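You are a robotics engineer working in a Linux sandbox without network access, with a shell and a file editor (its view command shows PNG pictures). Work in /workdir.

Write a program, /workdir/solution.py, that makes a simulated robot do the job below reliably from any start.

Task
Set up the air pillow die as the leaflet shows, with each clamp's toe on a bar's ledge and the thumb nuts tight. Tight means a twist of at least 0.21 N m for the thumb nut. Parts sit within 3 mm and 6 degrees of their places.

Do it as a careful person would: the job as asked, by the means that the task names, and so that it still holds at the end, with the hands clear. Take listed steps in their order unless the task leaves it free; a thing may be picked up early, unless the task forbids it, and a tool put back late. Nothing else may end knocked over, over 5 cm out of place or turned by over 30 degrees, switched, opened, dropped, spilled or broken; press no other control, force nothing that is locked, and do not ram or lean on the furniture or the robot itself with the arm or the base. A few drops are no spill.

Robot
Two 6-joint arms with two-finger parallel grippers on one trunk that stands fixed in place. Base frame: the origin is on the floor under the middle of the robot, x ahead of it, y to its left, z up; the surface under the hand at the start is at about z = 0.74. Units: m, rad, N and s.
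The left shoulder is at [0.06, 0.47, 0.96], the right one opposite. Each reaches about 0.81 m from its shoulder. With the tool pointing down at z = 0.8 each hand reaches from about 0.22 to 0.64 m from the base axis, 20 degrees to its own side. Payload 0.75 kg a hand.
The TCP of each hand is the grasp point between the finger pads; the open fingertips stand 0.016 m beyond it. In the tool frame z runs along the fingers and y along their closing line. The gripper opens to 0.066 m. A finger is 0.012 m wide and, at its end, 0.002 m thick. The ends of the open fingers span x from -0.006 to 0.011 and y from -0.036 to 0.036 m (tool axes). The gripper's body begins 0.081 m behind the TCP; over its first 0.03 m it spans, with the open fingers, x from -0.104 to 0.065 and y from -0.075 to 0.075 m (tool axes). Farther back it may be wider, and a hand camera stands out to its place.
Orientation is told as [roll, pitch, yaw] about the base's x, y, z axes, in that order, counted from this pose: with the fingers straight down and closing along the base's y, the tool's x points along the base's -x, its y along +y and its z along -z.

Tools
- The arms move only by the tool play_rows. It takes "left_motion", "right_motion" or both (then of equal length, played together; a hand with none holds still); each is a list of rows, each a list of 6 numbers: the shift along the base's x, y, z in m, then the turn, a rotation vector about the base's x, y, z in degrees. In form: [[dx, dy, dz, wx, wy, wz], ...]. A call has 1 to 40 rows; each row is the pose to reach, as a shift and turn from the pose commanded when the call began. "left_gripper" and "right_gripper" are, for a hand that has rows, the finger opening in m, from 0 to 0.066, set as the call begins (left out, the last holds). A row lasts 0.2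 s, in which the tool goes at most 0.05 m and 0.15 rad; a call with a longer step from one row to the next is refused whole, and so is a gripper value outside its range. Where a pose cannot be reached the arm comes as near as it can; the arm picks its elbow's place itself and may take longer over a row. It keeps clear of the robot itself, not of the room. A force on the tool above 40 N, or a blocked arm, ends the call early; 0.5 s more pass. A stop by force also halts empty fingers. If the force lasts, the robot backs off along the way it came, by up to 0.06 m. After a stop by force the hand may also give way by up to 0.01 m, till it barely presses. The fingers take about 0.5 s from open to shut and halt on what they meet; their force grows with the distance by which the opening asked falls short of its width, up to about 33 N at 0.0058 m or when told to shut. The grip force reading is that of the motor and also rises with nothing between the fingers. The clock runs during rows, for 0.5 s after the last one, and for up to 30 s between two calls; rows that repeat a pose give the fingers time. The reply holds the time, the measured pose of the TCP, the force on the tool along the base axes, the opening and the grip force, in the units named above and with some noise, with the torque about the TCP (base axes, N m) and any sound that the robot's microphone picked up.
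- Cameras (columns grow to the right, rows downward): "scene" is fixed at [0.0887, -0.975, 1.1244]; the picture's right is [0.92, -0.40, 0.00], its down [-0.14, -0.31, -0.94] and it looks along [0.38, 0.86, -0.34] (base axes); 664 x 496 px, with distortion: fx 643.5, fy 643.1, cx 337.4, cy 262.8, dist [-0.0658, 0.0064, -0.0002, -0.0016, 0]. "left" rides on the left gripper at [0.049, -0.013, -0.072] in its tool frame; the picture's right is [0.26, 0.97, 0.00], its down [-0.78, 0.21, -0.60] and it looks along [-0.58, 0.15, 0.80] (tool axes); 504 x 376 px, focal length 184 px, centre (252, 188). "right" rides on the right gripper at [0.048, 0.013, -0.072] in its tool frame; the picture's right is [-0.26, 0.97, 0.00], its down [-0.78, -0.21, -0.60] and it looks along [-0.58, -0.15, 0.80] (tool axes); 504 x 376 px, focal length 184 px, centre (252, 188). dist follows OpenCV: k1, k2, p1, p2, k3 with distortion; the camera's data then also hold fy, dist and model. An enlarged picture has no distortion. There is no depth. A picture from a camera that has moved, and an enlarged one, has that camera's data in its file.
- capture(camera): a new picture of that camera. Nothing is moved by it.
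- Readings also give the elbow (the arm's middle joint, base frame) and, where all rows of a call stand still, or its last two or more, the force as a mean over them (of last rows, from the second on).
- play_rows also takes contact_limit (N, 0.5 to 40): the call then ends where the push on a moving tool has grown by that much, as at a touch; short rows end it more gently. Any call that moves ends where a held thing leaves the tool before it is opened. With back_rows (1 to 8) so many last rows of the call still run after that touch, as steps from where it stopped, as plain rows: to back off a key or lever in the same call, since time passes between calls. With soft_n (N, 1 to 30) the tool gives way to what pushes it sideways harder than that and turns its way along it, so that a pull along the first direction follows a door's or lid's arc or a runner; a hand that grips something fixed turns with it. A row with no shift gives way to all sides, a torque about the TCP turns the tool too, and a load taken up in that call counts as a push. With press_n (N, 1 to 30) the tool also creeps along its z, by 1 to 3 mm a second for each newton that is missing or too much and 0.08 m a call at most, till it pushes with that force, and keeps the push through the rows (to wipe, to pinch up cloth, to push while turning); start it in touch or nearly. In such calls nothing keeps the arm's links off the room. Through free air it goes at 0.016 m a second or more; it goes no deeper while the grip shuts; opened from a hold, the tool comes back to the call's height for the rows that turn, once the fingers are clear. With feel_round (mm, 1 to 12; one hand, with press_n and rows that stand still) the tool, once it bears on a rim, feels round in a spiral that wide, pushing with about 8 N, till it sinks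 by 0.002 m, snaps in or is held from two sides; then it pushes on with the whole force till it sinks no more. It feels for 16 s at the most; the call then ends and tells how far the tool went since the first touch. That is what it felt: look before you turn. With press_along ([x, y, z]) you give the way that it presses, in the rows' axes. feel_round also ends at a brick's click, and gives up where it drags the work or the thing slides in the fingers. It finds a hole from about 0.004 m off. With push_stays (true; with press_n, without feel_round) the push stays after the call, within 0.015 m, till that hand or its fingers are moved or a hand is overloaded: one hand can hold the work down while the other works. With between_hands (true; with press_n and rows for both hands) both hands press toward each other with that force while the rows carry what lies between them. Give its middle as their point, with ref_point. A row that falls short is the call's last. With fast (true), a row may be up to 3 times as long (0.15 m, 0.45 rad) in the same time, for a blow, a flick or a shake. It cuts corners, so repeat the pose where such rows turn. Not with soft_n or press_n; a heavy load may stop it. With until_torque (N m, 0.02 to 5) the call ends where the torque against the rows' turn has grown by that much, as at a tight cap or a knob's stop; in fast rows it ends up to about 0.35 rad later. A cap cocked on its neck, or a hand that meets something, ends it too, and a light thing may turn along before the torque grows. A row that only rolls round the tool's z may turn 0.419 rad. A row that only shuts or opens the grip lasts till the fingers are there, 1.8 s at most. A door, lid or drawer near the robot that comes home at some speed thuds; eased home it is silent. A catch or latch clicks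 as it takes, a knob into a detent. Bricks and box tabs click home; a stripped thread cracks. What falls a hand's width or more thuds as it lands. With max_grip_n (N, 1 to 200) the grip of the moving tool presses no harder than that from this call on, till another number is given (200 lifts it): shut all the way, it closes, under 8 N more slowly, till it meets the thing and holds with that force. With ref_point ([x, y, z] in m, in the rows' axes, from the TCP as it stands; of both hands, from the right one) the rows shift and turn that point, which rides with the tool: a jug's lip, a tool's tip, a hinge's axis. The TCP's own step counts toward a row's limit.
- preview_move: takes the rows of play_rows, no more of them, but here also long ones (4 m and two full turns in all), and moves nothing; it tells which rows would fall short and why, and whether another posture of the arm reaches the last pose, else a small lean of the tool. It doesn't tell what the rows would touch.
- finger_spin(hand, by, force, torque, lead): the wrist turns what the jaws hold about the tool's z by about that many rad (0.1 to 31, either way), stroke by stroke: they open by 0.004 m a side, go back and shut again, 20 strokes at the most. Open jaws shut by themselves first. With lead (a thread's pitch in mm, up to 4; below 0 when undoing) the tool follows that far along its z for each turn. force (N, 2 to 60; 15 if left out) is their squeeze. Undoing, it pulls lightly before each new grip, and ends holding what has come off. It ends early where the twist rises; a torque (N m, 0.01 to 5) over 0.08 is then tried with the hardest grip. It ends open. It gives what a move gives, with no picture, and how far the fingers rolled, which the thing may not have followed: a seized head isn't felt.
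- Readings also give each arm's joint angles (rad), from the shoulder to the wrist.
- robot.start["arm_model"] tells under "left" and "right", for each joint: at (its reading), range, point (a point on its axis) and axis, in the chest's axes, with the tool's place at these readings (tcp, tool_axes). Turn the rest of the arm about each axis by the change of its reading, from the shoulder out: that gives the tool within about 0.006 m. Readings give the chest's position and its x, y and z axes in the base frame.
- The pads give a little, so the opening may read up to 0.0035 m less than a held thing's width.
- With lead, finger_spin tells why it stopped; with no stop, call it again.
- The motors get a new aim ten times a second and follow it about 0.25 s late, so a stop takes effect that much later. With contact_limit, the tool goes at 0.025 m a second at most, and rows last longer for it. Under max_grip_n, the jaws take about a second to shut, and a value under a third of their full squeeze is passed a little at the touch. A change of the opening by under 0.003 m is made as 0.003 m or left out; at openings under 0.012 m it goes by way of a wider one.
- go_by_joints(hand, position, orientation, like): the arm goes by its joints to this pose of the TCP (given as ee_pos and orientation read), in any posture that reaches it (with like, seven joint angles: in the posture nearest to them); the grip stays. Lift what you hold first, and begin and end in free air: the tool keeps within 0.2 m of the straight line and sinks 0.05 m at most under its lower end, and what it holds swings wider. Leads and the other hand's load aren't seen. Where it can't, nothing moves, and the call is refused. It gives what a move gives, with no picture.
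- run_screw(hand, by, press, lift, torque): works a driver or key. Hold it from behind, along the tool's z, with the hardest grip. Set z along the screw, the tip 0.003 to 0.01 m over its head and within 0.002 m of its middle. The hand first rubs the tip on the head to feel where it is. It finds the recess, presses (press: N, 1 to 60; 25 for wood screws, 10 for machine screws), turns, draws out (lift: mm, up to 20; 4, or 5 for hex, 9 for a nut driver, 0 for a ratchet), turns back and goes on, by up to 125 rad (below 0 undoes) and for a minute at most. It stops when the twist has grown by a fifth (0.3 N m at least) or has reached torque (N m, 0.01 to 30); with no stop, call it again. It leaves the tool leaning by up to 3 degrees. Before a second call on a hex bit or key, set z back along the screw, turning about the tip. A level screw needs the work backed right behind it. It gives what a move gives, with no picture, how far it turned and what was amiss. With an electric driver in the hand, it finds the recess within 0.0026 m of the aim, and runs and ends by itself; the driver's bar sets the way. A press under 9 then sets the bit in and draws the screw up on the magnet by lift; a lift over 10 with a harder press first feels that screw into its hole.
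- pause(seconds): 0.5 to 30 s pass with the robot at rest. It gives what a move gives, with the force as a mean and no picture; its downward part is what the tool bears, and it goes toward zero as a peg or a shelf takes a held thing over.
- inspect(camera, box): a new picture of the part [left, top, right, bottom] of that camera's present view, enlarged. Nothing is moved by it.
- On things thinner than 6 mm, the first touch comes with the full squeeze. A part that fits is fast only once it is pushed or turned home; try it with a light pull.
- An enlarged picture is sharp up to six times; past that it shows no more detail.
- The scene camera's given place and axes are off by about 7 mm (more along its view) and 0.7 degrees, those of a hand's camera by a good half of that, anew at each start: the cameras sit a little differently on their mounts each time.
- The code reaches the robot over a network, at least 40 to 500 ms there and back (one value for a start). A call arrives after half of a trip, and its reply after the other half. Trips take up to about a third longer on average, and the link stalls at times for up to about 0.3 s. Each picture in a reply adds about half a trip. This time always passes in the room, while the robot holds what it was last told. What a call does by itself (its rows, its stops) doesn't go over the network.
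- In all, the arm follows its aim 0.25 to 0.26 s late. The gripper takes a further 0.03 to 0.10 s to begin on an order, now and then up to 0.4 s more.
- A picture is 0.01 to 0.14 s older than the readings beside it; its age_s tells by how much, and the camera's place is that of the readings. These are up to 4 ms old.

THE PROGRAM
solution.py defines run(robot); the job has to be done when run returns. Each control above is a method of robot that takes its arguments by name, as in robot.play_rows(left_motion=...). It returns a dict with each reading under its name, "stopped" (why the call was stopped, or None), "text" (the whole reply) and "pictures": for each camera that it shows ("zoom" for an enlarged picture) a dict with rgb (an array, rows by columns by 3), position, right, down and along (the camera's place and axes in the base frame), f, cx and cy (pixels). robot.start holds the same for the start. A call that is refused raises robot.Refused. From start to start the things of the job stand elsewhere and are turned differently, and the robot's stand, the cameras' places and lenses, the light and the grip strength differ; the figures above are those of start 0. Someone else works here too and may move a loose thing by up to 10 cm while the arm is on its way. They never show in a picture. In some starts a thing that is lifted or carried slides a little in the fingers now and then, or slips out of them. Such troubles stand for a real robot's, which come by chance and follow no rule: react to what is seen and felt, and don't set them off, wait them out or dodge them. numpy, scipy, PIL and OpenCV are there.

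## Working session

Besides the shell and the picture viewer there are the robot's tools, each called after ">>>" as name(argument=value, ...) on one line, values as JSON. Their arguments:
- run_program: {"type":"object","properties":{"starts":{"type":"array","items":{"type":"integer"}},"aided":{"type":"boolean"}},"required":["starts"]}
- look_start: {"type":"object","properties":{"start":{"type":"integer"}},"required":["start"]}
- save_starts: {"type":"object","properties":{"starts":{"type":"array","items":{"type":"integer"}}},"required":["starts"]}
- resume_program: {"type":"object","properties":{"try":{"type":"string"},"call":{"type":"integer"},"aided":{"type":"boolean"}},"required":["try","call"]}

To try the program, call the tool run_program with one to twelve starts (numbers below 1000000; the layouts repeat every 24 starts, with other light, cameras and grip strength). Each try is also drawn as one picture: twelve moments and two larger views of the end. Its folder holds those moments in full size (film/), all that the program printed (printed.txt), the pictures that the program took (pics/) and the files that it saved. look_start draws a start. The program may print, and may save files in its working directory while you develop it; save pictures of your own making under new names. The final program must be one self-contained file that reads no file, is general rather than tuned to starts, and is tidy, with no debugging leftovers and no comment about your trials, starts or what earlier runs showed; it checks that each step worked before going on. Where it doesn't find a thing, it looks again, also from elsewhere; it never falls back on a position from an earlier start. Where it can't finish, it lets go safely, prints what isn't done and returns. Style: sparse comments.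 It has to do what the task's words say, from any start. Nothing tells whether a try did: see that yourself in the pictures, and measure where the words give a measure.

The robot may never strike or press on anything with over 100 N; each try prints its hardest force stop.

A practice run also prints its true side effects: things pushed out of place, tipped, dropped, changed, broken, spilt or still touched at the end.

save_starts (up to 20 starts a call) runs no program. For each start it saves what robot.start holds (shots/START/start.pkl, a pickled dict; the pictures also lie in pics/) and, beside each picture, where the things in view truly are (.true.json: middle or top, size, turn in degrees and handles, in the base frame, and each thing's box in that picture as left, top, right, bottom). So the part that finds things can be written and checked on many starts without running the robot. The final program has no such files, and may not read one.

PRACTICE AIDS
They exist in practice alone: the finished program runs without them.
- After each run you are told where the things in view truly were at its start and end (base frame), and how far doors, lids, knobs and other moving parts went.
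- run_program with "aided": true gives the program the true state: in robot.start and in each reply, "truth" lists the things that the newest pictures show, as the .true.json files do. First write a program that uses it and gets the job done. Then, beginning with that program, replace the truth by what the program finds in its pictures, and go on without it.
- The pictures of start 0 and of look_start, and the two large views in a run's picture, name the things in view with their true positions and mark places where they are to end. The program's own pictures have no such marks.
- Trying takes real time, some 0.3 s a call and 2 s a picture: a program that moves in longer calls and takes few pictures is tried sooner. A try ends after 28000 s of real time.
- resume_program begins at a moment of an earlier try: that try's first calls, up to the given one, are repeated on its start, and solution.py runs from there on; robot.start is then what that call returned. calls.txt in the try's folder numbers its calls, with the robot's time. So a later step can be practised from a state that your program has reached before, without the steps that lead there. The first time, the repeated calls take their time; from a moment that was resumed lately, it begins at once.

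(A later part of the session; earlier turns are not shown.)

```bash
cd /workdir; cat src/job.py
```

```text
LEAD = 0.00125 / (2 * PI)
TIGHT = 0.21
NAMES = {"ring": "valve ring", "spot": "spot electrodes", "corner": "corner electrodes", "long": "long bars",
         "short": "short bars", "clamp": "toe clamps", "nut": "thumb nuts"}
# Where to try a part next when it does not go in: beside its place, or for a bar between corners along it.
AROUND = [(0, 0)] * 2 + [(r * math.cos(a), r * math.sin(a)) for r in (0.0013, 0.0024) for a in np.arange(6) * 7 * PI / 6]
ALONG = [(0, y / 1000) for y in (0, 0, 0.7, -0.7, 1.4, -1.4, 2.2, -2.2)]


def sits(kind, where, seat):
    off = apart(where, seat)
    return (norm(off[:2]) < 0.0025 and abs(off[2]) < 0.002 and norm(off[3:5]) < 0.07
            and (kind in ROUND or abs(off[5]) < 0.09))


class Job(Workplace):
    """Picking, seating and tightening, with a check after each."""

    def locate(self, arm, part):
        """Measure a loose part from near by; one that is not there is given up as lost."""
        if part in self.bench.parts:
            view = closeup(self.bench, arm, part.mesh, part.pose)
            fit = view.fit(part, part.pose, freedom(part, 0.4))
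            colour = view.coloured(part, fit.t)
            dbg("  seen", fit.score, fit.count, colour, apart(fit.t, part.pose) * 1000)  #DBG
            keep("fit", kind=part.kind, t=inv(view.cam) @ fit.t)  #DBG
            if fit.score > 0.4 and colour > (0.6 if fit.score < 0.65 else 0.3):
                part.pose = fit.t
                return True
            self.bench.lose(part)
        return False

    def pick(self, move):
        arm, part, tool = move.arm, move.part, move.grasp.tool
        planned, twist = part.pose, inv(part.pose) @ move.source
        self.use(arm)
        self.travel(arm, arm.ik(self.hover(arm, move.source @ tool, 0.04), True), opening=0.066)
        self.look(arm)
        if not self.locate(arm, part) or strides(planned, part.pose, 0.004, 0.08) > 1:
            return
        part.failures += 1
        miss = arm.settle(shift(z=0.008) @ part.pose @ twist @ tool, 0.0015, 0.003, 0.01, 3, opening=move.opening)
        if miss[2] < 0.005 and self.locate(arm, part):
            miss = arm.settle(part.pose @ twist @ tool, 0.001, 0.001, 0.003, 8)
            if miss[2] < 0.003:
                arm.jaws(0)
                dbg("  closed", arm.opening * 1000, move.grasp.width * 1000)  #DBG
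                if abs(arm.opening - move.grasp.width + 0.0005) < (0.0045 if move.target is None else 0.002):
                    off = apart(inv(part.pose @ twist) @ arm.pose, tool, PAD[:3, 3])
                    arm.held, arm.grasp = part, nudge(tool, off * [1, 0, 1, 0, 1, 0], PAD[:3, 3])
                    arm.load = MASS[part.kind]
                    part.failures, part.flat = part.failures - 1, move.target is not None
                    self.bench.parts.remove(part)
                else:
                    arm.jaws(min(max(move.opening, arm.opening + 0.008), 0.066))
        self.rise(arm)

    def regard(self, arm):
        """Measure how the part lies in the fingers; tells whether that is clear."""
        part, tool = arm.held, arm.pose
        where, pad = tool @ inv(arm.grasp), (tool @ PAD)[:3, 3]
        view = closeup(self.bench, arm, part.mesh, where)
        ahead = np.cross(tool[:3, 1], [0, 0, 1])
        axes = np.array([ahead / norm(ahead), tool[:3, 1], np.cross(ahead, tool[:3, 1]) / norm(ahead)]).T
        lever = np.cross(axes.T, apply(where, part.mesh.centre) - pad).T
        jac = np.block([[axes, lever], [np.zeros((3, 3)), axes]])
        firm, loose = (jac @ np.diag(np.square(s)) @ jac.T for s in ([0.002, 0.0006, 0.0004, 0.015, 0.04, 0.04],
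                                                                     [0.008, 0.0006, 0.006, 0.02, 0.3, 0.15]))
        best, other = view.fit(part, where, firm, 0.003), view.fit(part, where, loose, 0.006)
        if max(best.score, other.score) < 0.62:
            frame = pose(axes, pad)
            starts = [frame @ shift(x, 0, z) @ ry(a) @ inv(frame) @ where
                      for x in (0, -0.006, 0.006) for z in (0, -0.005) for a in (0, -0.25, 0.25)]
            other = max([other] + [view.fit(part, t, loose) for t in starts], key=lambda f: f.score)
        dbg("  inhand", best.score, other.score, best.count, apart(best.t, where) * 1000, apart(other.t, where) * 1000, arm.opening * 1000)  #DBG
        if other.score > best.score + 0.06:
            best = other
        keep("fit", kind=part.kind, t=inv(view.cam) @ best.t)  #DBG
        if best.score > 0.42:
            arm.grasp = inv(best.t) @ tool
        return best.score > 0.42

    def let_go(self, arm, room):
        part, arm.held, arm.load = arm.held, None, 0.0
        part.pose = arm.pose @ inv(arm.grasp)
        self.bench.parts.append(part)
        arm.jaws(min(arm.opening + room, 0.066))
        self.rise(arm, 0.03)
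        return part

    def set_down(self, arm, target):
        part = arm.held
        arm.settle(shift(z=0.006) @ target @ arm.grasp, 0.002, 0.003, tries=2)
        arm.follow(arm.line(shift(z=-0.0015) @ target @ arm.grasp, 0.003), False)
        self.let_go(arm, 0.012).pose = target
        if not part.flat or target[2, 2] < 0.999:
            self.bench.lose(part)

    def deliver(self, arm, seat, may_seat=True):
        """Bring the held part to its seat, or to a place from which it can be taken better."""
        part = arm.held
        self.rise(arm)
        may_seat &= self.regard(arm)
        grasp, move = arm.grasp, Plan(self.bench, self.arms, part, seat).from_hand(arm, may_seat)
        if move is None:
            move = Move(0, arm, part, part.pose, False)
        dbg(" PUT", move.seated, move.cost, apart(move.target, seat) * 1000 if move.seated else (move.target[:3, 3] * 1000, move.target[2, :3]))  #DBG
        self.travel(arm, arm.ik(self.hover(arm, move.target @ arm.grasp), True))
        self.look(arm)
        self.regard(arm)
        if strides(grasp, arm.grasp, 0.003, 0.08) > 1:
            return
        if not move.seated:
            if clearance(self.bench.boxes()[2:], move.target, part_points(part)) > 0.002 or move.target is part.pose:
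                self.set_down(arm, move.target)
        elif self.insert(arm, move.target, seat):
            self.let_go(arm, 0.0085 if part.kind == "nut" else 0.0065)
            part.seat = seat
            self.check(part)
        else:
            part.failures += 1
            self.blame(part, seat)
            self.deliver(arm, seat, False)

    def check(self, part):
        """Leave a part counted as seated only if it is seen to sit."""
        sitting, part.doubted = self.confirm(part, part.seat), False
        if not sitting:
            part.seat, part.flat, part.failures = None, False, part.failures + 1
        if sitting is None:
            self.bench.lose(part)

    def gap(self, kind, seat):
        """The corners at the ends of a bar's seat, and by how much each stands back from the bar's end."""
        out = []
        for corner in (p for p in self.bench.parts if p.kind == "corner" and p.seat is not None and kind in BARS):
            ends = apply(inv(seat) @ corner.pose @ shift(-0.03) @ rz([PI / 4, -PI / 4]), [[0.025, 0, 0], [0.035, 0, 0]])
            out += [(end[0, 1], corner, np.abs(end[:, 1]).min() - MESH[kind].verts[:, 1].max())
                    for end in ends if np.abs(end[:, 0]).max() < 0.012]
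        return [item[1:] for item in sorted(out, key=lambda item: item[0])]

    def blame(self, part, seat):
        """After a part has not gone in, look again at its neighbours; give a bar more room if it needs it."""
        gap = self.gap(part.kind, seat)
        self.bench.doubt(seat[:3, 3], 0.065)
        if gap and (sum(room for _, room in gap) < 0.0004 or part.failures % 3 == 0):
            min(gap, key=lambda item: item[1])[0].seat = None

    def insert(self, arm, target, seat):
        """Lower the held part past each edge that can stop it."""
        kind, gap = arm.held.kind, self.gap(arm.held.kind, seat)
        if len(gap) == 2:
            dbg("  gap", gap[0][1] * 1000, gap[1][1] * 1000)  #DBG
            target = target @ shift(y=(gap[1][1] - gap[0][1]) / 2)
        gates = [(ENTRY[kind] - target[2, 3] + seat[2, 3], ALONG if kind in BARS else AROUND)]
        for gate, offsets in gates + [(ENTRY["corner"], AROUND[:8])] * (kind in BARS):
            depth, height, grasp = max(gate - 0.011, -0.002), gate, arm.grasp
            for k, offset in enumerate(offsets):
                aim = target @ shift(*offset)
                if k:
                    arm.follow(arm.line(shift(z=max(gate, height) + 0.004) @ aim @ arm.grasp, 0.004))
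                    if k % 4 == 1 or kind in BARS:
                        self.look(arm)
                        self.regard(arm)
                    if strides(grasp, arm.grasp, 0.004, 0.1) > 1 or k > 2 and height > gate + 0.004:
                        return False
                goal = aim @ arm.grasp
                arm.settle(shift(z=max(gate, height) + 0.004) @ goal, 0.0006, 0.0025, tries=8)
                for press in (0, 0.003):
                    arm.follow(arm.line(shift(z=depth - press) @ goal, 0.003), False)
                    height = arm.miss(goal)[2]
                    dbg("  down", k, gate * 1000, arm.miss(goal) * 1000)  #DBG
                    if height < max(min(depth + 0.004, gate - 0.004), 0.001) or height > gate + 0.004:
                        break
                if height < max(gate - 0.0035, 0.002):
                    target = aim
                    break
            else:
                return False
            if gate > 0.02 and self.regard(arm) and strides(grasp, arm.grasp, 0.004, 0.1) > 1:
                return False
        if kind in BARS and abs(apart(target, seat)[4]) > 0.07:
            self.tuck(arm, target, seat)
        elif kind == "nut":
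            self.start_thread(arm, seat, target)
        elif kind == "corner":
            for _ in range(5):
                along = apart(arm.pose @ inv(arm.grasp), seat)[1]
                dbg("  along", along * 1000)  #DBG
                if abs(along) < 0.0004:
                    break
                arm.follow(arm.line(shift(z=0.001) @ seat @ arm.grasp, 0.003), False)
        elif depth > 0:
            arm.follow(arm.line(shift(z=-0.001) @ goal, 0.003), False)
        return True

    def tuck(self, arm, target, seat):
        """Draw a leaning bar's foot toward its low side, so that the high side comes off the groove's rim."""
        low = seat[:3, 0] * np.sign(apart(target, seat)[4])
        for pull in (0.002, 0.003, 0.004):
            goal = shift(*low * pull) @ target @ arm.grasp
            arm.follow(arm.line(shift(z=0.001) @ goal, 0.002) + arm.line(shift(z=-0.002) @ goal, 0.002, goal), False)
            dbg("  tuck", arm.miss(target @ arm.grasp) * 1000)  #DBG
            if arm.miss(goal)[2] < 0.0012:
                break

    def find_near(self, arm, part, seat):
        """The pose of a part that was let go at its seat, or None."""
        kind, yaw = part.kind, 0.001 if part.kind in ROUND else 0.06
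        arm.jaws(0.066)
        self.look(arm)
        view = closeup(self.bench, arm, part.mesh, seat)
        home = seat @ shift(z=ENTRY[kind] * (kind == "nut"))
        best = view.fit(part, home, [0.0015, 0.0015, 0.002 if kind == "nut" else 0.0005, 0.015, 0.015, yaw], 0.003)
        starts = [home, part.pose, home @ shift(z=0.005)]
        if kind == "clamp":
            starts += [seat @ rz(a) for a in (-0.1, 0.1)]
            starts += [seat @ shift(z=0.003) @ rz(a) @ ry(-0.08) for a in np.radians([-30, -20, -10, 10, 20, 30])]
        if best.score < 0.42:
            beside = slide_search(view.pic, part.mesh, inv(view.cam) @ home, view.pic.f / 10, view.others(part))
            starts += [view.cam @ t for _, t in beside]
        other = max((view.fit(part, t, [0.002, 0.002, 0.003, 0.1, 0.1, 2 * yaw], 0.003) for t in starts), key=lambda f: f.score)
        dbg("  placed", best.score, other.score, best.count, apart(best.t, seat) * 1000, apart(other.t, seat) * 1000, view.coloured(part, best.t))  #DBG
        if other.score > best.score + (0.13 if kind in BRASS else 0.05):
            best = other
        keep("fit", kind=part.kind, t=inv(view.cam) @ best.t)  #DBG
        if best.score > 0.42:
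            return best.t

    def confirm(self, part, seat):
        """Look whether a part sits, and push a clamp straight; tells None if the part is not there."""
        for attempt in range(7):
            where = self.find_near(self.active, part, seat)
            if where is None and self.inspect(seat[:3, 3], 0.16, attempt):
                where = self.find_near(self.active, part, seat)
            if where is None:
                return None
            part.pose, off = where, apart(where, seat)
            if part.kind == "nut":
                return norm(off[:2]) < 0.002 and norm(off[3:5]) < 0.07
            if part.kind == "corner" and abs(off[1]) > 0.001 + 0.0004 * part.failures:
                return False
            if sits(part.kind, where, seat) and (part.kind != "clamp" or abs(off[5]) < 0.05 + 0.007 * attempt):
                return True
            if part.kind != "clamp" or norm(off[:2]) > 0.003 or attempt == 6 or not self.straighten(part, seat, 0.0007 * attempt):
                return sits(part.kind, where, seat)

    def straighten(self, clamp, seat, extra):
        """Push a clamp's toe round, so that its heel drops between the fences."""
        side = -np.sign(apart(clamp.pose, seat)[5])
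        (poses, own), boxes, out = pushes(seat, side), self.bench.boxes(clamp), seat[:3, 1] * side
        back = shift(*out * 0.014)
        cost = np.array([own + np.maximum(*(rate(arm, boxes, t, 0, least=-0.001) for t in (poses, back @ poses))) for arm in self.arms])
        if np.isfinite(cost.min()):
            arm, goal = self.arms[cost.min(1).argmin()], poses[cost.min(0).argmin()]
            dbg("  straighten", arm.hand, cost.min(), apart(goal, seat @ DOWN) * 1000)  #DBG
            self.use(arm)
            self.travel(arm, arm.ik(self.hover(arm, back @ goal), True), opening=0.0)
            arm.settle(back @ goal, 0.001, 0.001)
            arm.follow(arm.line(shift(*-out * extra) @ goal, 0.002), False)
            dbg("  pushed", arm.miss(goal) * 1000)  #DBG
            arm.follow(arm.line(shift(z=0.002) @ back @ goal, 0.005))
            self.rise(arm, 0.03)
        return np.isfinite(cost.min())

    def orbit(self, arm, seat, tool, height, begin, end, lead=LEAD):
        """Lead the hand round a stud, rising or sinking with the thread."""
        angles = np.linspace(begin, end, int(abs(end - begin) / 0.13) + 2)[1:]
        heights = np.maximum(height + lead * (angles - begin), 0)
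        arm.follow(list(arm.ik(seat @ shift(z=heights) @ rz(angles) @ tool)), lead == 0)
        return heights[-1]

    def start_thread(self, arm, seat, target):
        height, begin = ENTRY["nut"] - 0.0015, heading(inv(seat) @ target)
        poses = seat @ shift(z=ENTRY["nut"] - 0.0005) @ rz(begin - CIRCLE) @ arm.grasp
        free = np.isfinite(rate(arm, self.bench.boxes(), poses, WIDTH["nut"] + 0.008, least=-0.001))
        free[1:] &= np.abs(np.diff(arm.ik(poses)[:, 5])) < 1
        self.orbit(arm, seat, arm.grasp, height, begin, begin - CIRCLE[max(np.append(free, False).argmin() - 3, 0)])

    def nut_height(self, arm, nut, guess):
        view = closeup(self.bench, arm, nut.mesh, nut.seat @ shift(z=guess))
        fit = max((view.fit(nut, nut.seat @ shift(z=z), [0.0004, 0.0004, 0.002, 0.01, 0.01, 0.001], 0.002)
                   for z in (guess, 0, 0.003, 0.006)), key=lambda f: f.score)
        keep("fit", kind="nut", t=inv(view.cam) @ fit.t)  #DBG
        dbg("  height", fit.score, fit.count, guess * 1000, apart(fit.t, nut.seat) * 1000)  #DBG
        height = max(apart(fit.t, nut.seat)[2], 0) if fit.score > 0.4 else guess
        nut.pose = nut.seat @ shift(z=height)
        return height

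    def tighten(self, nut):
        """Run a nut down, see that its clamp is still straight, and turn on till the twist is felt."""
        seat, boxes = nut.seat, self.bench.boxes(nut)
        _, arm, tool, begin, span = min(
            ((cost + g.cost * (1 + nut.low), arm, g.tool, begin, span) for arm in self.arms
             for g, cost, begin, span in zip(TURNING, *sweeps(arm, boxes, seat, tools_of(TURNING), -0.001))), key=lambda way: way[0])
        dbg(" TURN", arm.hand, _, math.degrees(math.acos(-tool[2, 2])), tool[2, 3] * 1000, math.degrees(begin), math.degrees(span), arm.ik(seat @ rz(begin) @ tool)[2], arm.reply["time_s"])  #DBG
        if span == 0:
            return
        height, wide, end = apart(nut.pose, seat)[2], WIDTH["nut"] + 0.008, begin - span
        enough, floor = 0.25 / tool[2, 2] ** 2, -1 if nut.low else 0.0012
        self.use(arm)
        self.travel(arm, arm.ik(self.hover(arm, seat @ shift(z=height) @ rz(begin) @ tool), True), opening=0.066)
        self.look(arm)
        height, turned, seen = self.nut_height(arm, nut, height), 0.0, 0.0
        while turned < 30 and nut.felt < enough and height > floor:
            if turned:
                self.orbit(arm, seat, tool, height + 0.003, end, begin, 0)
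            arm.settle(seat @ shift(z=height + 0.0003) @ rz(begin) @ tool, 0.001, 0.0012, opening=wide)
            if turned > seen + (2.5 if height > 0.001 else 1):
                seen, height = turned, self.nut_height(arm, nut, height)
            arm.jaws(0)
            dbg("  grip", arm.opening * 1000, arm.twist(), turned, arm.miss(seat @ shift(z=height) @ rz(begin) @ tool) * 1000)  #DBG
            if abs(arm.opening - WIDTH["nut"]) > 0.003:
                break
            angle = begin
            while angle > end + 0.01 and nut.felt < enough and height > floor:
                step = min(max((height - (0.0005 if nut.low else 0.0009)) / LEAD, 0.1), angle - end)
                try:
                    height, angle, turned = self.orbit(arm, seat, tool, height, angle, angle - step), angle - step, turned + step
                except Upset:
                    # Fingers slide off a nut that will turn no further.
                    nut.felt += 0.15 * (height < 0.0005 and arm.opening < 0.007)
                    raise
                nut.felt += max(arm.twist() - TIGHT, 0) * (height < 0.0007)
                dbg("   step", step, height * 1000, arm.twist(), arm.opening * 1000, arm.miss(seat @ shift(z=height) @ rz(angle) @ tool) * 1000)  #DBG
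                if abs(arm.opening - WIDTH["nut"]) > 0.0015:
                    break
            arm.jaws(wide)
        arm.jaws(wide)
        self.rise(arm, 0.03)
        height = self.nut_height(arm, nut, height)
        nut.tight, nut.felt = nut.felt >= enough and height < 0.0008, 0.0
        if not nut.low and height < 0.002:
            clamp = min((p for p in self.bench.parts if p.kind == "clamp"), key=lambda p: norm(p.centre - nut.centre))
            self.confirm(clamp, clamp.seat)
            nut.low = True

    def recover(self):
        arm = self.active
        if arm.dropped():
            arm.held.pose = shift(*arm.pose[:2, 3])
            self.bench.lose(arm.held)
            self.bench.doubt(arm.pose[:3, 3], 0.06)
            arm.held, arm.load = None, 0.0
        if not arm.held:
            arm.jaws(min(arm.opening + 0.012, 0.066))
        self.rise(arm, 0.01)

    def find(self, kind):
        """Search from ever nearer till what was mislaid, or is missing of this kind, is found."""
        bench = self.bench
        bench.mislaid |= {kind} & set(bench.missing())
        place = np.zeros(3) if bench.last_seen is None else bench.last_seen
        for variant in range(3):
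            for part in bench.loose() if bench.mislaid and variant == 2 else []:
                if norm(part.centre - place) < 0.12:
                    bench.lose(part)
            self.search(place, variant)
        bench.last_seen = None

    def next_move(self, kind, seat):
        """What has fallen or lies on the plate is taken first."""
        bench = self.bench
        loose = [p for p in bench.loose() if p.kind == kind]
        astray = [p for p in loose if p.fallen or not p.flat or bench.level(p.centre) > TABLE]
        for part in sorted(astray, key=lambda p: (p.failures // 4, norm(p.pose[:3, 3] - seat[:3, 3]))):
            move = (not part.fallen and choose(bench, self.arms, [part], seat)) or rescue(bench, self.arms, part)
            if move:
                return move
        return choose(bench, self.arms, [p for p in loose if p not in astray], seat)

    def advance(self, kind, seat):
        """Do the next thing that an open seat needs; tells whether there is one."""
        bench, holder = self.bench, next((a for a in self.arms if a.held), None)
        doubted = [p for p in bench.parts if p.doubted and p.seat is not None]
        unsure = [p for p in bench.parts if p.rivals]
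        if holder:
            self.deliver(holder, seat, holder.held.kind == kind)
        elif bench.mislaid and bench.last_seen is not None:
            self.find(kind)
        elif unsure:
            self.size_up(unsure[0])
        elif doubted:
            self.inspect(doubted[0].centre, 0.18)
            self.check(doubted[0])
        elif bench.seated(seat):
            self.tighten(bench.seated(seat))
        else:
            move = self.next_move(kind, seat)
            dbg("MOVE", kind, move and (move.arm.hand, move.seated, round(move.cost, 1), round(math.degrees(math.acos(-(move.source @ move.grasp.tool)[2, 2]))), move.grasp.width, round(math.degrees(wrap(heading(move.source) - heading(move.part.pose))))), move and move.part.centre * 1000, seat[:3, 3] * 1000, self.active.reply["time_s"])  #DBG
            if move is None:
                self.find(kind)
                return any(p.rivals for p in bench.parts) or self.next_move(kind, seat) is not None
            self.pick(move)
        return True

    def open_seats(self):
        return [(kind, seat) for kind in COUNT for seat in SEATS[kind]
                if not self.bench.seated(seat) or kind == "nut" and not self.bench.seated(seat).tight]

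    def work(self):
        tries, upset = {}, False
        self.search()
        while self.open_seats():
            kind, seat = self.open_seats()[0]
            tries[id(seat)] = tries.get(id(seat), 0) + 1
            try:
                if upset:
                    self.recover()
                upset = False
                if tries[id(seat)] > 50 or not self.advance(kind, seat):
                    return
            except Upset as why:
                dbg("UPSET", why)  #DBG
                upset = True

    def finish(self):
        for arm in self.arms:
            if arm.held:
                self.deliver(arm, SEATS[arm.held.kind][0], False)
        self.use(None)


def run(robot):
    job = Job(robot)
    if job.begin():
        job.work()
    job.finish()
    undone = dict.fromkeys(NAMES[kind] for kind, _ in job.open_seats())
    print("Not done: " + ", ".join(undone) + "." if undone else "The die is set up and its nuts are tight.")
    dbg("END", job.arms[0].reply["time_s"], job.arms[1].reply["time_s"])  #DBG
```

```bash
cd /workdir; cat src/arm.py src/world.py
```

```text
HEAVY = 11.6
MOST_BIAS = np.array([10, 18, 18, 10, 14, 12]) / 1000


def nominal_eye(side):
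    axes = [[0.2565 * side, -0.7755, -0.577], [0.9665, 0.2057 * side, 0.1535 * side], [0, -0.597, 0.802]]
    return pose(axes, (0.0485, -0.0127 * side, -0.072))


def between(a, b, f):
    t = a @ spin(f * rotvec(inv(a) @ b))
    t[:3, 3] = a[:3, 3] + f * (b[:3, 3] - a[:3, 3])
    return t


def strides(a, b, reach, turn):
    """How many steps of at most `reach` and `turn` lie between poses."""
    d = apart(b, a)
    return np.maximum(norm(d[..., :3]) / reach, norm(d[..., 3:]) / turn)


class Upset(Exception):
    """A move was cut short, or a load has left the fingers."""


class Posture:
    """An arm's true kinematics, learnt from its camera's sights of the plate."""

    # Doubt in the base's pose, the joints' zeros, their flex and the camera's mount.
    DOUBT = np.r_[0.03, 0.03, 0.005, 0.005, 0.005, 0.02, 0.025, 0.008, 0.008, 0.07, 0.04, 0.07, 0.0005,
                  [0.001] * 3, [0.007] * 3]
    NOISE = np.diag(np.r_[[0.00025] * 3, [0.0012] * 3] ** 2)
    ELBOW = 0.17

    def __init__(self, chain, base):
        self.chain, self.side = chain, np.sign(chain.shoulder[1])
        self.base0, self.eye0 = base, nominal_eye(self.side)
        self.tool = inv(self.eye0)
        self.load = 0.0
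        self.forget()

    def forget(self):
        self.sights, self.cover = [], np.diag(self.DOUBT ** 2)
        self.adopt(np.zeros(len(self.DOUBT)))

    def adopt(self, p):
        self.params = p
        self.base, self.eye = nudge(self.base0, p[:6]), nudge(self.eye0, p[13:])
        self.zero, self.flex = p[6:12], p[12]
        self.shoulder = apply(self.base, self.chain.shoulder)

    def camera(self, q, load=None):
        sag = self.flex * self.chain.torques(q, self.load if load is None else load)
        return self.base @ self.chain.fk(q + self.zero + sag) @ self.eye

    def fk(self, q):
        return self.camera(q) @ self.tool

    def ik(self, t, clip=False):
        """Joint readings for a tool pose; with clip, a pose out of reach is drawn toward the shoulder."""
        q = self.chain.ik(inv(self.base) @ t @ inv(self.eye @ self.tool), (self.ELBOW + 0.03) * clip) - self.zero
        return q - self.flex * self.chain.torques(q, self.load)

    def slack(self, q):
        """How far the joints are from their limits, a straight elbow and a straight wrist."""
        low = np.maximum(self.chain.limits[0] + 0.06, [-2, -2, self.chain.bend + self.ELBOW, -2.2, 0.3, -4])
        high = np.minimum(self.chain.limits[1] - [0.06, 0, 0.06, 0.06, 0.06, 0.06], [2, 2, 2.7, 2.2, 4, 4])
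        return np.minimum(q - low, high - q).min(-1)

    def slopes(self, function):
        p, value, columns = self.params, function(), []
        for step in np.eye(len(p)) * 1e-6:
            self.adopt(p + step)
            columns.append((function() - value) / 1e-6)
        self.adopt(p)
        return value, np.stack(columns, -1)

    def doubt(self, q):
        """Covariance of the plate's pose as the camera should see it, about the camera."""
        cam = self.camera(q)
        _, jac = self.slopes(lambda: apart(inv(self.camera(q)), inv(cam), cam[:3, 3]))
        return jac @ self.cover @ jac.T + self.NOISE

    def learn(self, q, fit):
        weight = inv(inv(fit.info / 2 + np.eye(6) * 10) + self.NOISE)
        self.sights.append((q, self.load, fit.t, inv(fit.t)[:3, 3], weight))
        qs, loads, seen, eyes, weights = map(np.array, zip(*self.sights))
        for _ in range(4 if len(qs) < 8 else 2):
            miss, jac = self.slopes(lambda: apart(inv(self.camera(qs, loads)), seen, eyes))
            chi = np.einsum("ni,nij,nj->n", miss, weights, miss)
            trust = 1 / (1 + chi / 15) if len(qs) > 3 else np.ones(len(qs))
            pull = jac.swapaxes(1, 2) @ weights * trust[:, None, None]
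            self.cover = inv((pull @ jac).sum(0) + np.diag(self.DOUBT ** -2))
            self.adopt(self.params - self.cover @ ((pull @ miss[..., None]).sum(0)[:, 0] + self.params / self.DOUBT ** 2))
        self.chi = chi  #DBG


class Arm(Posture):
    """Drives the soft joints: each aim leads its goal by the joint's sag and friction."""

    def __init__(self, robot, hand, base):
        super().__init__(Chain(robot.start["arm_model"][hand], np.array(robot.start["chest position"])), base)
        self.robot, self.hand = robot, hand
        self.held, self.grasp, self.lost = None, None, True
        self.bias = np.zeros((2, 6))
        self.note(robot.start)
        self.aim = self.q.copy()

    def note(self, reply):
        self.reply = reply
        self.q = self.chain.ik(read_pose(reply, self.hand))
        self.opening = reply[self.hand + "_opening"]

    @property
    def pose(self):
        return self.fk(self.q)

    def play(self, q):
        """The middle and half width of the band round its aim in which each joint sticks."""
        torque = self.chain.torques(q, self.load)
        sag = (np.array([0, 2.2, 0, 0, 0, 0]) + np.array([0, 2.25, 2.05, 10, 5.5, 0]) * torque) / 1000
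        stick = (np.array([2.5, 4.6, 4.5, 2.5, 1, 2.5]) + np.array([0, 1.28, 0.5, 0, 0, 0]) * np.abs(torque)) / 1000
        return sag + self.bias.mean(0), np.maximum(stick + (self.bias[1] - self.bias[0]) / 2, 0)

    def sync(self, q):
        aim = q - self.play(q)[0]
        t = self.chain.fk(aim)
        with contextlib.suppress(self.robot.Refused):
            self.note(self.robot.go_by_joints(
                hand=self.hand, position=t[:3, 3].tolist(), like=np.insert(aim * self.chain.sign, 2, 0).tolist(),
                orientation=Rotation.from_matrix((t @ DOWN)[:3, :3]).as_euler("xyz").tolist()))
            self.aim, self.lost = aim, False

    def send(self, aims, opening=None, **options):
        aims = np.array([self.aim, *np.clip(aims, *self.chain.limits + [[0.001], [-0.001]])])
        poses = self.chain.fk(aims)
        counts = np.floor(strides(poses[:-1], poses[1:], 0.047, 0.142)).astype(int) + 1
        aims = np.vstack([np.linspace(a, b, n + 1)[1:] for a, b, n in zip(aims, aims[1:], counts)])
        if opening is not None:
            options[self.hand + "_gripper"] = opening
        for part in np.array_split(aims, len(aims) // 40 + 1):
            start, poses = self.chain.fk(self.aim), self.chain.fk(part)
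            rows = np.c_[poses[:, :3, 3] - start[:3, 3], np.degrees(rotvec(poses @ inv(start)))]
            try:
                self.note(self.robot.play_rows(**{self.hand + "_motion": rows.tolist()}, **options))
            except self.robot.Refused as why:
                raise Upset(why) from why
            self.aim = part[-1]
            if self.reply["stopped"]:
                self.aim, self.lost = self.q - self.play(self.q)[0], True
            if self.reply["stopped"] or self.dropped():
                raise Upset(self.reply["stopped"] or "the load has gone")

    def dropped(self):
        return self.held is not None and self.opening < 0.007

    def strained(self, q):
        return self.chain.torques(q, self.load)[1] > HEAVY

    def follow(self, path, free=True, **options):
        """Lead the joints through a list of readings; in free air, learn from the miss."""
        q, way, turned, aims = self.q.copy(), np.zeros(6), self.q.copy(), []
        before = self.q  #DBG
        for a, b in zip([self.q, *path], path):
            for goal in np.linspace(a, b, 2 + self.strained(a) * int(max(a[1] - b[1], 0) / 0.012))[1:]:
                (sag, stick), moves = self.play(goal), np.abs(goal - q) > 0.0005
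                sign = np.where(moves, np.sign(goal - q), way)
                turned, way, q = np.where(sign != way, q, turned), sign, np.where(moves, goal, q)
                aims.append(q - sag + way * stick)
                if way[1] < 0 and self.strained(q):
                    self.send(aims, **options)
                    self.await_shoulder(q[1])
                    aims, free = aims[-1:], False
        self.send(aims + [aims[-1], q - sag], **options)
        keep("follow", hand=self.hand, before=before, goal=q, q=self.q, edge=aims[-1], aim=self.aim, way=way, turned=turned, n=len(path), load=self.load, free=free)  #DBG
        if free:
            for j in np.flatnonzero((q - turned) * way > 0.003):
                self.bias[int(way[j] < 0), j] += 0.25 * np.clip(self.q[j] - q[j], -0.008, 0.008)
            self.bias = self.bias.clip(-MOST_BIAS, MOST_BIAS)

    def await_shoulder(self, angle):
        """At the end of its strength the shoulder only creeps upward."""
        for _ in range(10):
            if self.q[1] < angle + 0.002:
                break
            self.note(self.robot.pause(seconds=min(500 * (self.q[1] - angle), 4)))
        if _ > 0: dbg("   haul", _, (self.q[1] - angle) * 1000, self.chain.torques(self.q, self.load)[1], self.reply["time_s"])  #DBG

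    def line(self, goal, step=0.01, start=None):
        start = self.pose if start is None else start
        n = int(strides(start, goal, step, min(0.12, 8 * step))) + 1
        return list(self.ik(np.array([between(start, goal, (i + 1) / n) for i in range(n)]), True))

    def arc(self, a, b, speed=1.0):
        fine = np.linspace(a, b, 25)
        poses = self.chain.fk(fine)
        way = np.r_[0, np.cumsum(strides(poses[:-1], poses[1:], 0.04 * speed, 0.135))]
        return list(a + np.outer(np.interp(np.linspace(0, way[-1], int(way[-1]) + 2), way, np.linspace(0, 1, 25)), b - a)[1:])

    def miss(self, goal):
        now = self.pose
        return np.r_[now[:3, 3] - goal[:3, 3], rotvec(now @ inv(goal))]

    def settle(self, goal, side, up, step=0.008, tries=12, **options):
        """Go straight to a pose, and again till the miss is small."""
        for k in range(tries):
            self.follow(self.line(goal, step), **options)
            miss = self.miss(goal)
            if max(norm(miss[:2]) / side, abs(miss[2]) / up, norm(miss[3:]) / 0.012) < 1 + k / 10:
                break
        dbg("   settle", k, miss * 1000)  #DBG
        return miss

    def jaws(self, opening):
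        self.send([self.aim], opening)

    def twist(self):
        """The torque that holds back a clockwise turn about the vertical, from the last joint's effort and lag."""
        axis = read_pose(self.reply, self.hand)[:3, 2]
        return (axis @ self.reply[self.hand + "_wrist_torque"] + 8.5 * (self.q[5] - self.aim[5])) / 2 / axis[2]

    def shot(self, box=None):
        if box is None:
            return self.robot.capture(camera=self.hand)["pictures"][self.hand]
        return self.robot.inspect(camera=self.hand, box=[int(b) for b in box])["pictures"]["zoom"]

    def picture(self, box=None):
        pic = Picture(self.shot(box))
        pic.hide_fingers(self.tool, self.opening)
        if box is None:
            self.frame = pic
        return pic


TABLE = -0.016
POINT = np.zeros((1, 4))
COUNT = {"ring": 1, "spot": 2, "corner": 4, "long": 2, "short": 2, "clamp": 4, "nut": 4}
WIDTH = {"ring": 0.04, "spot": 0.02, "corner": 0.012, "long": 0.012, "short": 0.012, "clamp": 0.024, "nut": 0.027}
MASS = {"ring": 0.13, "spot": 0.05, "corner": 0.15, "long": 0.38, "short": 0.19, "clamp": 0.07, "nut": 0.05}
BRASS = ("ring", "spot", "corner", "long", "short")
BARS = ("long", "short")
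ROUND = ("ring", "spot", "nut")
STUDS = [rz(k * PI / 2) @ shift(d) for k, d in enumerate((0.102, 0.132, 0.102, 0.132))]
SEATS = {
    "ring": [shift(0, 0.04)],
    "spot": [shift(0, -0.0121), shift(0, -0.05)],
    "corner": [shift(0.03 * x, 0.06 * y, -0.006) @ rz(math.atan2(y, x)) @ shift(0.03) for x in (1, -1) for y in (1, -1)],
    "long": [rz(a) @ shift(0.06, 0, -0.006) for a in (0, PI)],
    "short": [rz(a) @ shift(0.09, 0, -0.006) for a in (PI / 2, -PI / 2)],
    "clamp": STUDS,
    "nut": [t @ shift(z=0.01) for t in STUDS],
}
# The ways in which a part can lie, upright first, and about how many fresh grips it takes to stand it up.
LYING = {
    **{kind: [(ry(PI / 2), 1), (rx(PI), 2)] for kind in ROUND},
    "corner": [(ry(-PI / 2), 1), (ry(1.89), 1.3), (rx(PI), 2)],
    "long": [(rx(PI / 2), 1), (rx(-PI / 2), 1), (ry(-PI / 2), 2), (ry(1.89), 2.5)],
    "short": [(rx(PI / 2), 1), (rx(-PI / 2), 1), (ry(-PI / 2), 1), (ry(1.89), 1.3)],
    "clamp": [(ry(PI / 2), 1), (rx(PI / 2), 1.7), (rx(-PI / 2), 1.7), (rx(PI), 2)],
}


def grounded(kind, turns):
    """Turned poses of a part, resting on the origin."""
    x, y, _ = np.moveaxis(apply(turns, MESH[kind].centre), -1, 0)
    return shift(-x, -y, -(turns[..., 2, :3] @ MESH[kind].verts.T + turns[..., 2, 3:]).min(-1)) @ turns


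RESTS = {kind: grounded(kind, np.array([np.eye(4)] + [turn for turn, _ in LYING[kind]])) for kind in COUNT}


def box(x0, x1, y0, y1, z0, z1, round_=0.0, frame=np.eye(4)):
    low, high = np.array([x0, y0, z0]) / 1000, np.array([x1, y1, z1]) / 1000
    return frame @ shift(*(low + high) / 2), (high - low) / 2, round_ / 1000


def post(r, z0, z1, frame=np.eye(4)):
    return box(-r, r, -r, r, z0, z1, r, frame)


def rib(half, frame=np.eye(4)):
    return [box(-6, 6, -half, half, 0, 24.5, 0, frame), box(-2.5, 2.5, -half, half, 0, 32, 0, frame),
            box(0, 12, -half, half, 0, 5.7, 0, frame)]


SOLID = {
    "ring": [post(20, 0, 26)],
    "spot": [post(10, 0, 26)],
    "corner": [b for a in np.radians([-30, 0, 30]) for b in rib(9, shift(-0.03) @ rz(a) @ shift(0.0297))],
    "long": rib(59.2),
    "short": rib(29.2),
    "clamp": [box(-26, 14, -12, 12, 0, 10), box(-34, 0, -12, 12, 0, 6)],
    "nut": [post(14, 0, 14)],
}
FIXED = [box(-220, 900, -900, 900, -100, -16), box(-125, 125, -155, 155, -50, 0), post(12, -9, 7, SEATS["ring"][0]),
         *(post(4, -9, 9, t) for t in SEATS["spot"]), *(post(4, -9, 16, t) for t in STUDS),
         *(box(4, 16, y, y + 2.8, -9, 3.8, 0, t) for t in STUDS for y in (12.7, -15.5))]


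def finger_points(opening):
    depth = np.array([15.7, 13, 10, 7, 4, 0, -5, -10, -16, -22, -28, -34, -40, -46, -53, -60]) / 1000
    x0, x1, y0, y1 = (np.interp(-depth, -FINGER[:, 0], FINGER[:, k]) for k in range(1, 5))
    return np.vstack([np.c_[x0 + (x1 - x0) * u, s * (opening / 2 + y0 + (y1 - y0) * v), depth, (0.0157 - depth) * 0.05]
                      for s in (1, -1) for u in (0, 0.33, 0.67, 1) for v in (0, 1)])


def body_points(side):
    """Points on the gripper's body, each with the room that it should be given."""
    rail = [(x, y, z, 4) for x in (-24, 0, 24) for y in np.linspace(-76, 76, 14) for z in (-66, -99)]
    cube = [(x, y - 13 * side, z, 3) for x, z in ((45, -63), (56, -64), (63, -69), (70, -75), (72, -90))
            for y in (-13, -4, 4, 13)]
    depth_camera = [(x, y, z, 5) for x, z in ((-100, -92), (-111, -114), (-85, -98), (-70, -105), (-55, -112),
                                              (-62, -138), (-87, -126)) for y in (-23, -8, 8, 23)]
    wrist = [(0, 0, z, 42) for z in range(-120, -241, -30)]
    return np.array(rail + cube + depth_camera + wrist) / 1000


def part_points(part):
    mesh = part.mesh
    a, b = mesh.verts[mesh.edges].swapaxes(0, 1)
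    pts = np.vstack([a + (b - a) * f for f in np.linspace(0, 1, int(norm(b - a).max() / 0.008) + 2)])
    pts = pts[np.unique(np.round(pts / 0.005), axis=0, return_index=True)[1]]
    return np.c_[pts, np.zeros(len(pts))]


def clearance(boxes, poses, cloud, cap=0.02):
    """For each pose, the least room between the cloud's points and the boxes."""
    pts = apply(poses.reshape(-1, 4, 4), cloud[:, :3]).reshape(-1, 3).astype(np.float32)
    pad = np.tile(cloud[:, 3], len(pts) // len(cloud))
    room = np.full(len(pts), cap)
    low = np.flatnonzero(pts[:, 2] - pad < 0.035 + cap)
    for frame, half, radius in boxes:
        reach = np.abs(frame[:3, :3]) @ half + cap
        near = low if frame[2, 3] + reach[2] < 0.035 + cap else np.arange(len(pts))
        for k in (1, 0, 2):
            near = near[np.abs(pts[near, k] - frame[k, 3]) < reach[k] + pad[near]]
        if len(near):
            d = np.abs((pts[near] - frame[:3, 3]) @ frame[:3, :3]) - half + [radius, radius, 0]
            flat = norm(np.maximum(d[:, :2], 0)) + np.minimum(d[:, :2].max(1), 0) - radius
            gap = np.hypot(np.maximum(flat, 0), np.maximum(d[:, 2], 0)) + np.minimum(np.maximum(flat, d[:, 2]), 0)
            room[near] = np.minimum(room[near], gap - pad[near])
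    return room.reshape(poses.shape[:-2] + (len(cloud),)).min(-1)


class Part:
    """`flat`: it lies on a level. `doubted`: it may have been knocked from its seat. `rivals`: ways it may lie."""

    def __init__(self, kind, where, flat=True):
        self.kind, self.mesh, self.pose, self.flat = kind, MESH[kind], where, flat
        self.seat, self.doubted, self.rivals, self.failures = None, False, [], 0
        self.low, self.felt, self.tight = False, 0.0, False

    @property
    def fallen(self):
        return self.pose[2, 2] < 0.95

    @property
    def top(self):
        return apply(self.pose, self.mesh.verts)[:, 2].max()

    @property
    def centre(self):
        return apply(self.pose, self.mesh.centre)

    def boxes(self, where=None):
        return [((self.pose if where is None else where) @ t, half, r) for t, half, r in SOLID[self.kind]]


class Bench:
    """What is known to stand where."""

    def __init__(self, base):
        self.base, self.parts, self.leaflet = base, [], None
        self.leads, self.mislaid, self.last_seen = [], set(), None

    def boxes(self, skip=None):
        out = FIXED + [box(-300, 178, -620, 620, 0, 834, 0, self.base)]
        if self.leaflet is not None:
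            out.append(box(-6, 90, -222, 222, -20, 310, 0, self.leaflet @ ry(PI / 6)))
        return out + [b for p in self.parts if p is not skip for b in p.boxes()]

    def add(self, part):
        """A new sighting replaces what it overlaps, and the oldest of its kind if there are too many."""
        loose = self.loose()
        clash = [p for p in loose if clearance(p.boxes(), part.pose, part_points(part)) < -0.003]
        same = [p for p in self.parts if p.kind == part.kind and p not in clash]
        if len(same) >= COUNT[part.kind]:
            clash += sorted((p for p in same if p in loose), key=lambda p: norm(p.centre - part.centre))[:1]
        self.parts = [p for p in self.parts if p not in clash] + [part]

    def lose(self, part):
        self.parts = [p for p in self.parts if p is not part]
        self.mislaid.add(part.kind)
        self.last_seen = part.centre

    def loose(self):
        return [p for p in self.parts if p.seat is None]

    def missing(self):
        return [k for k in COUNT if sum(p.kind == k for p in self.parts) < COUNT[k]]

    def doubt(self, place, radius):
        for part in self.parts:
            part.doubted |= part.seat is not None and clearance(part.boxes(), shift(*place[:2], 0.005), POINT, 0.1) < radius

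    def ceiling(self, place):
        """The height above which the air near a place is free."""
        return 0.018 + max([0.026] + [p.top for p in self.parts if norm((p.centre - place)[:2]) < 0.2])

    def seated(self, seat):
        return next((p for p in self.parts if p.seat is seat), None)

    def level(self, place):
        return np.where((np.abs(place[..., 0]) < 0.125) & (np.abs(place[..., 1]) < 0.155), 0.0, TABLE)

    def on_table(self, place, margin=0.0):
        x, y = place[..., 0], place[..., 1]
        return (x > margin - 0.22) & (x < 0.36 - margin) & (np.abs(y) < 0.69 - margin)
```

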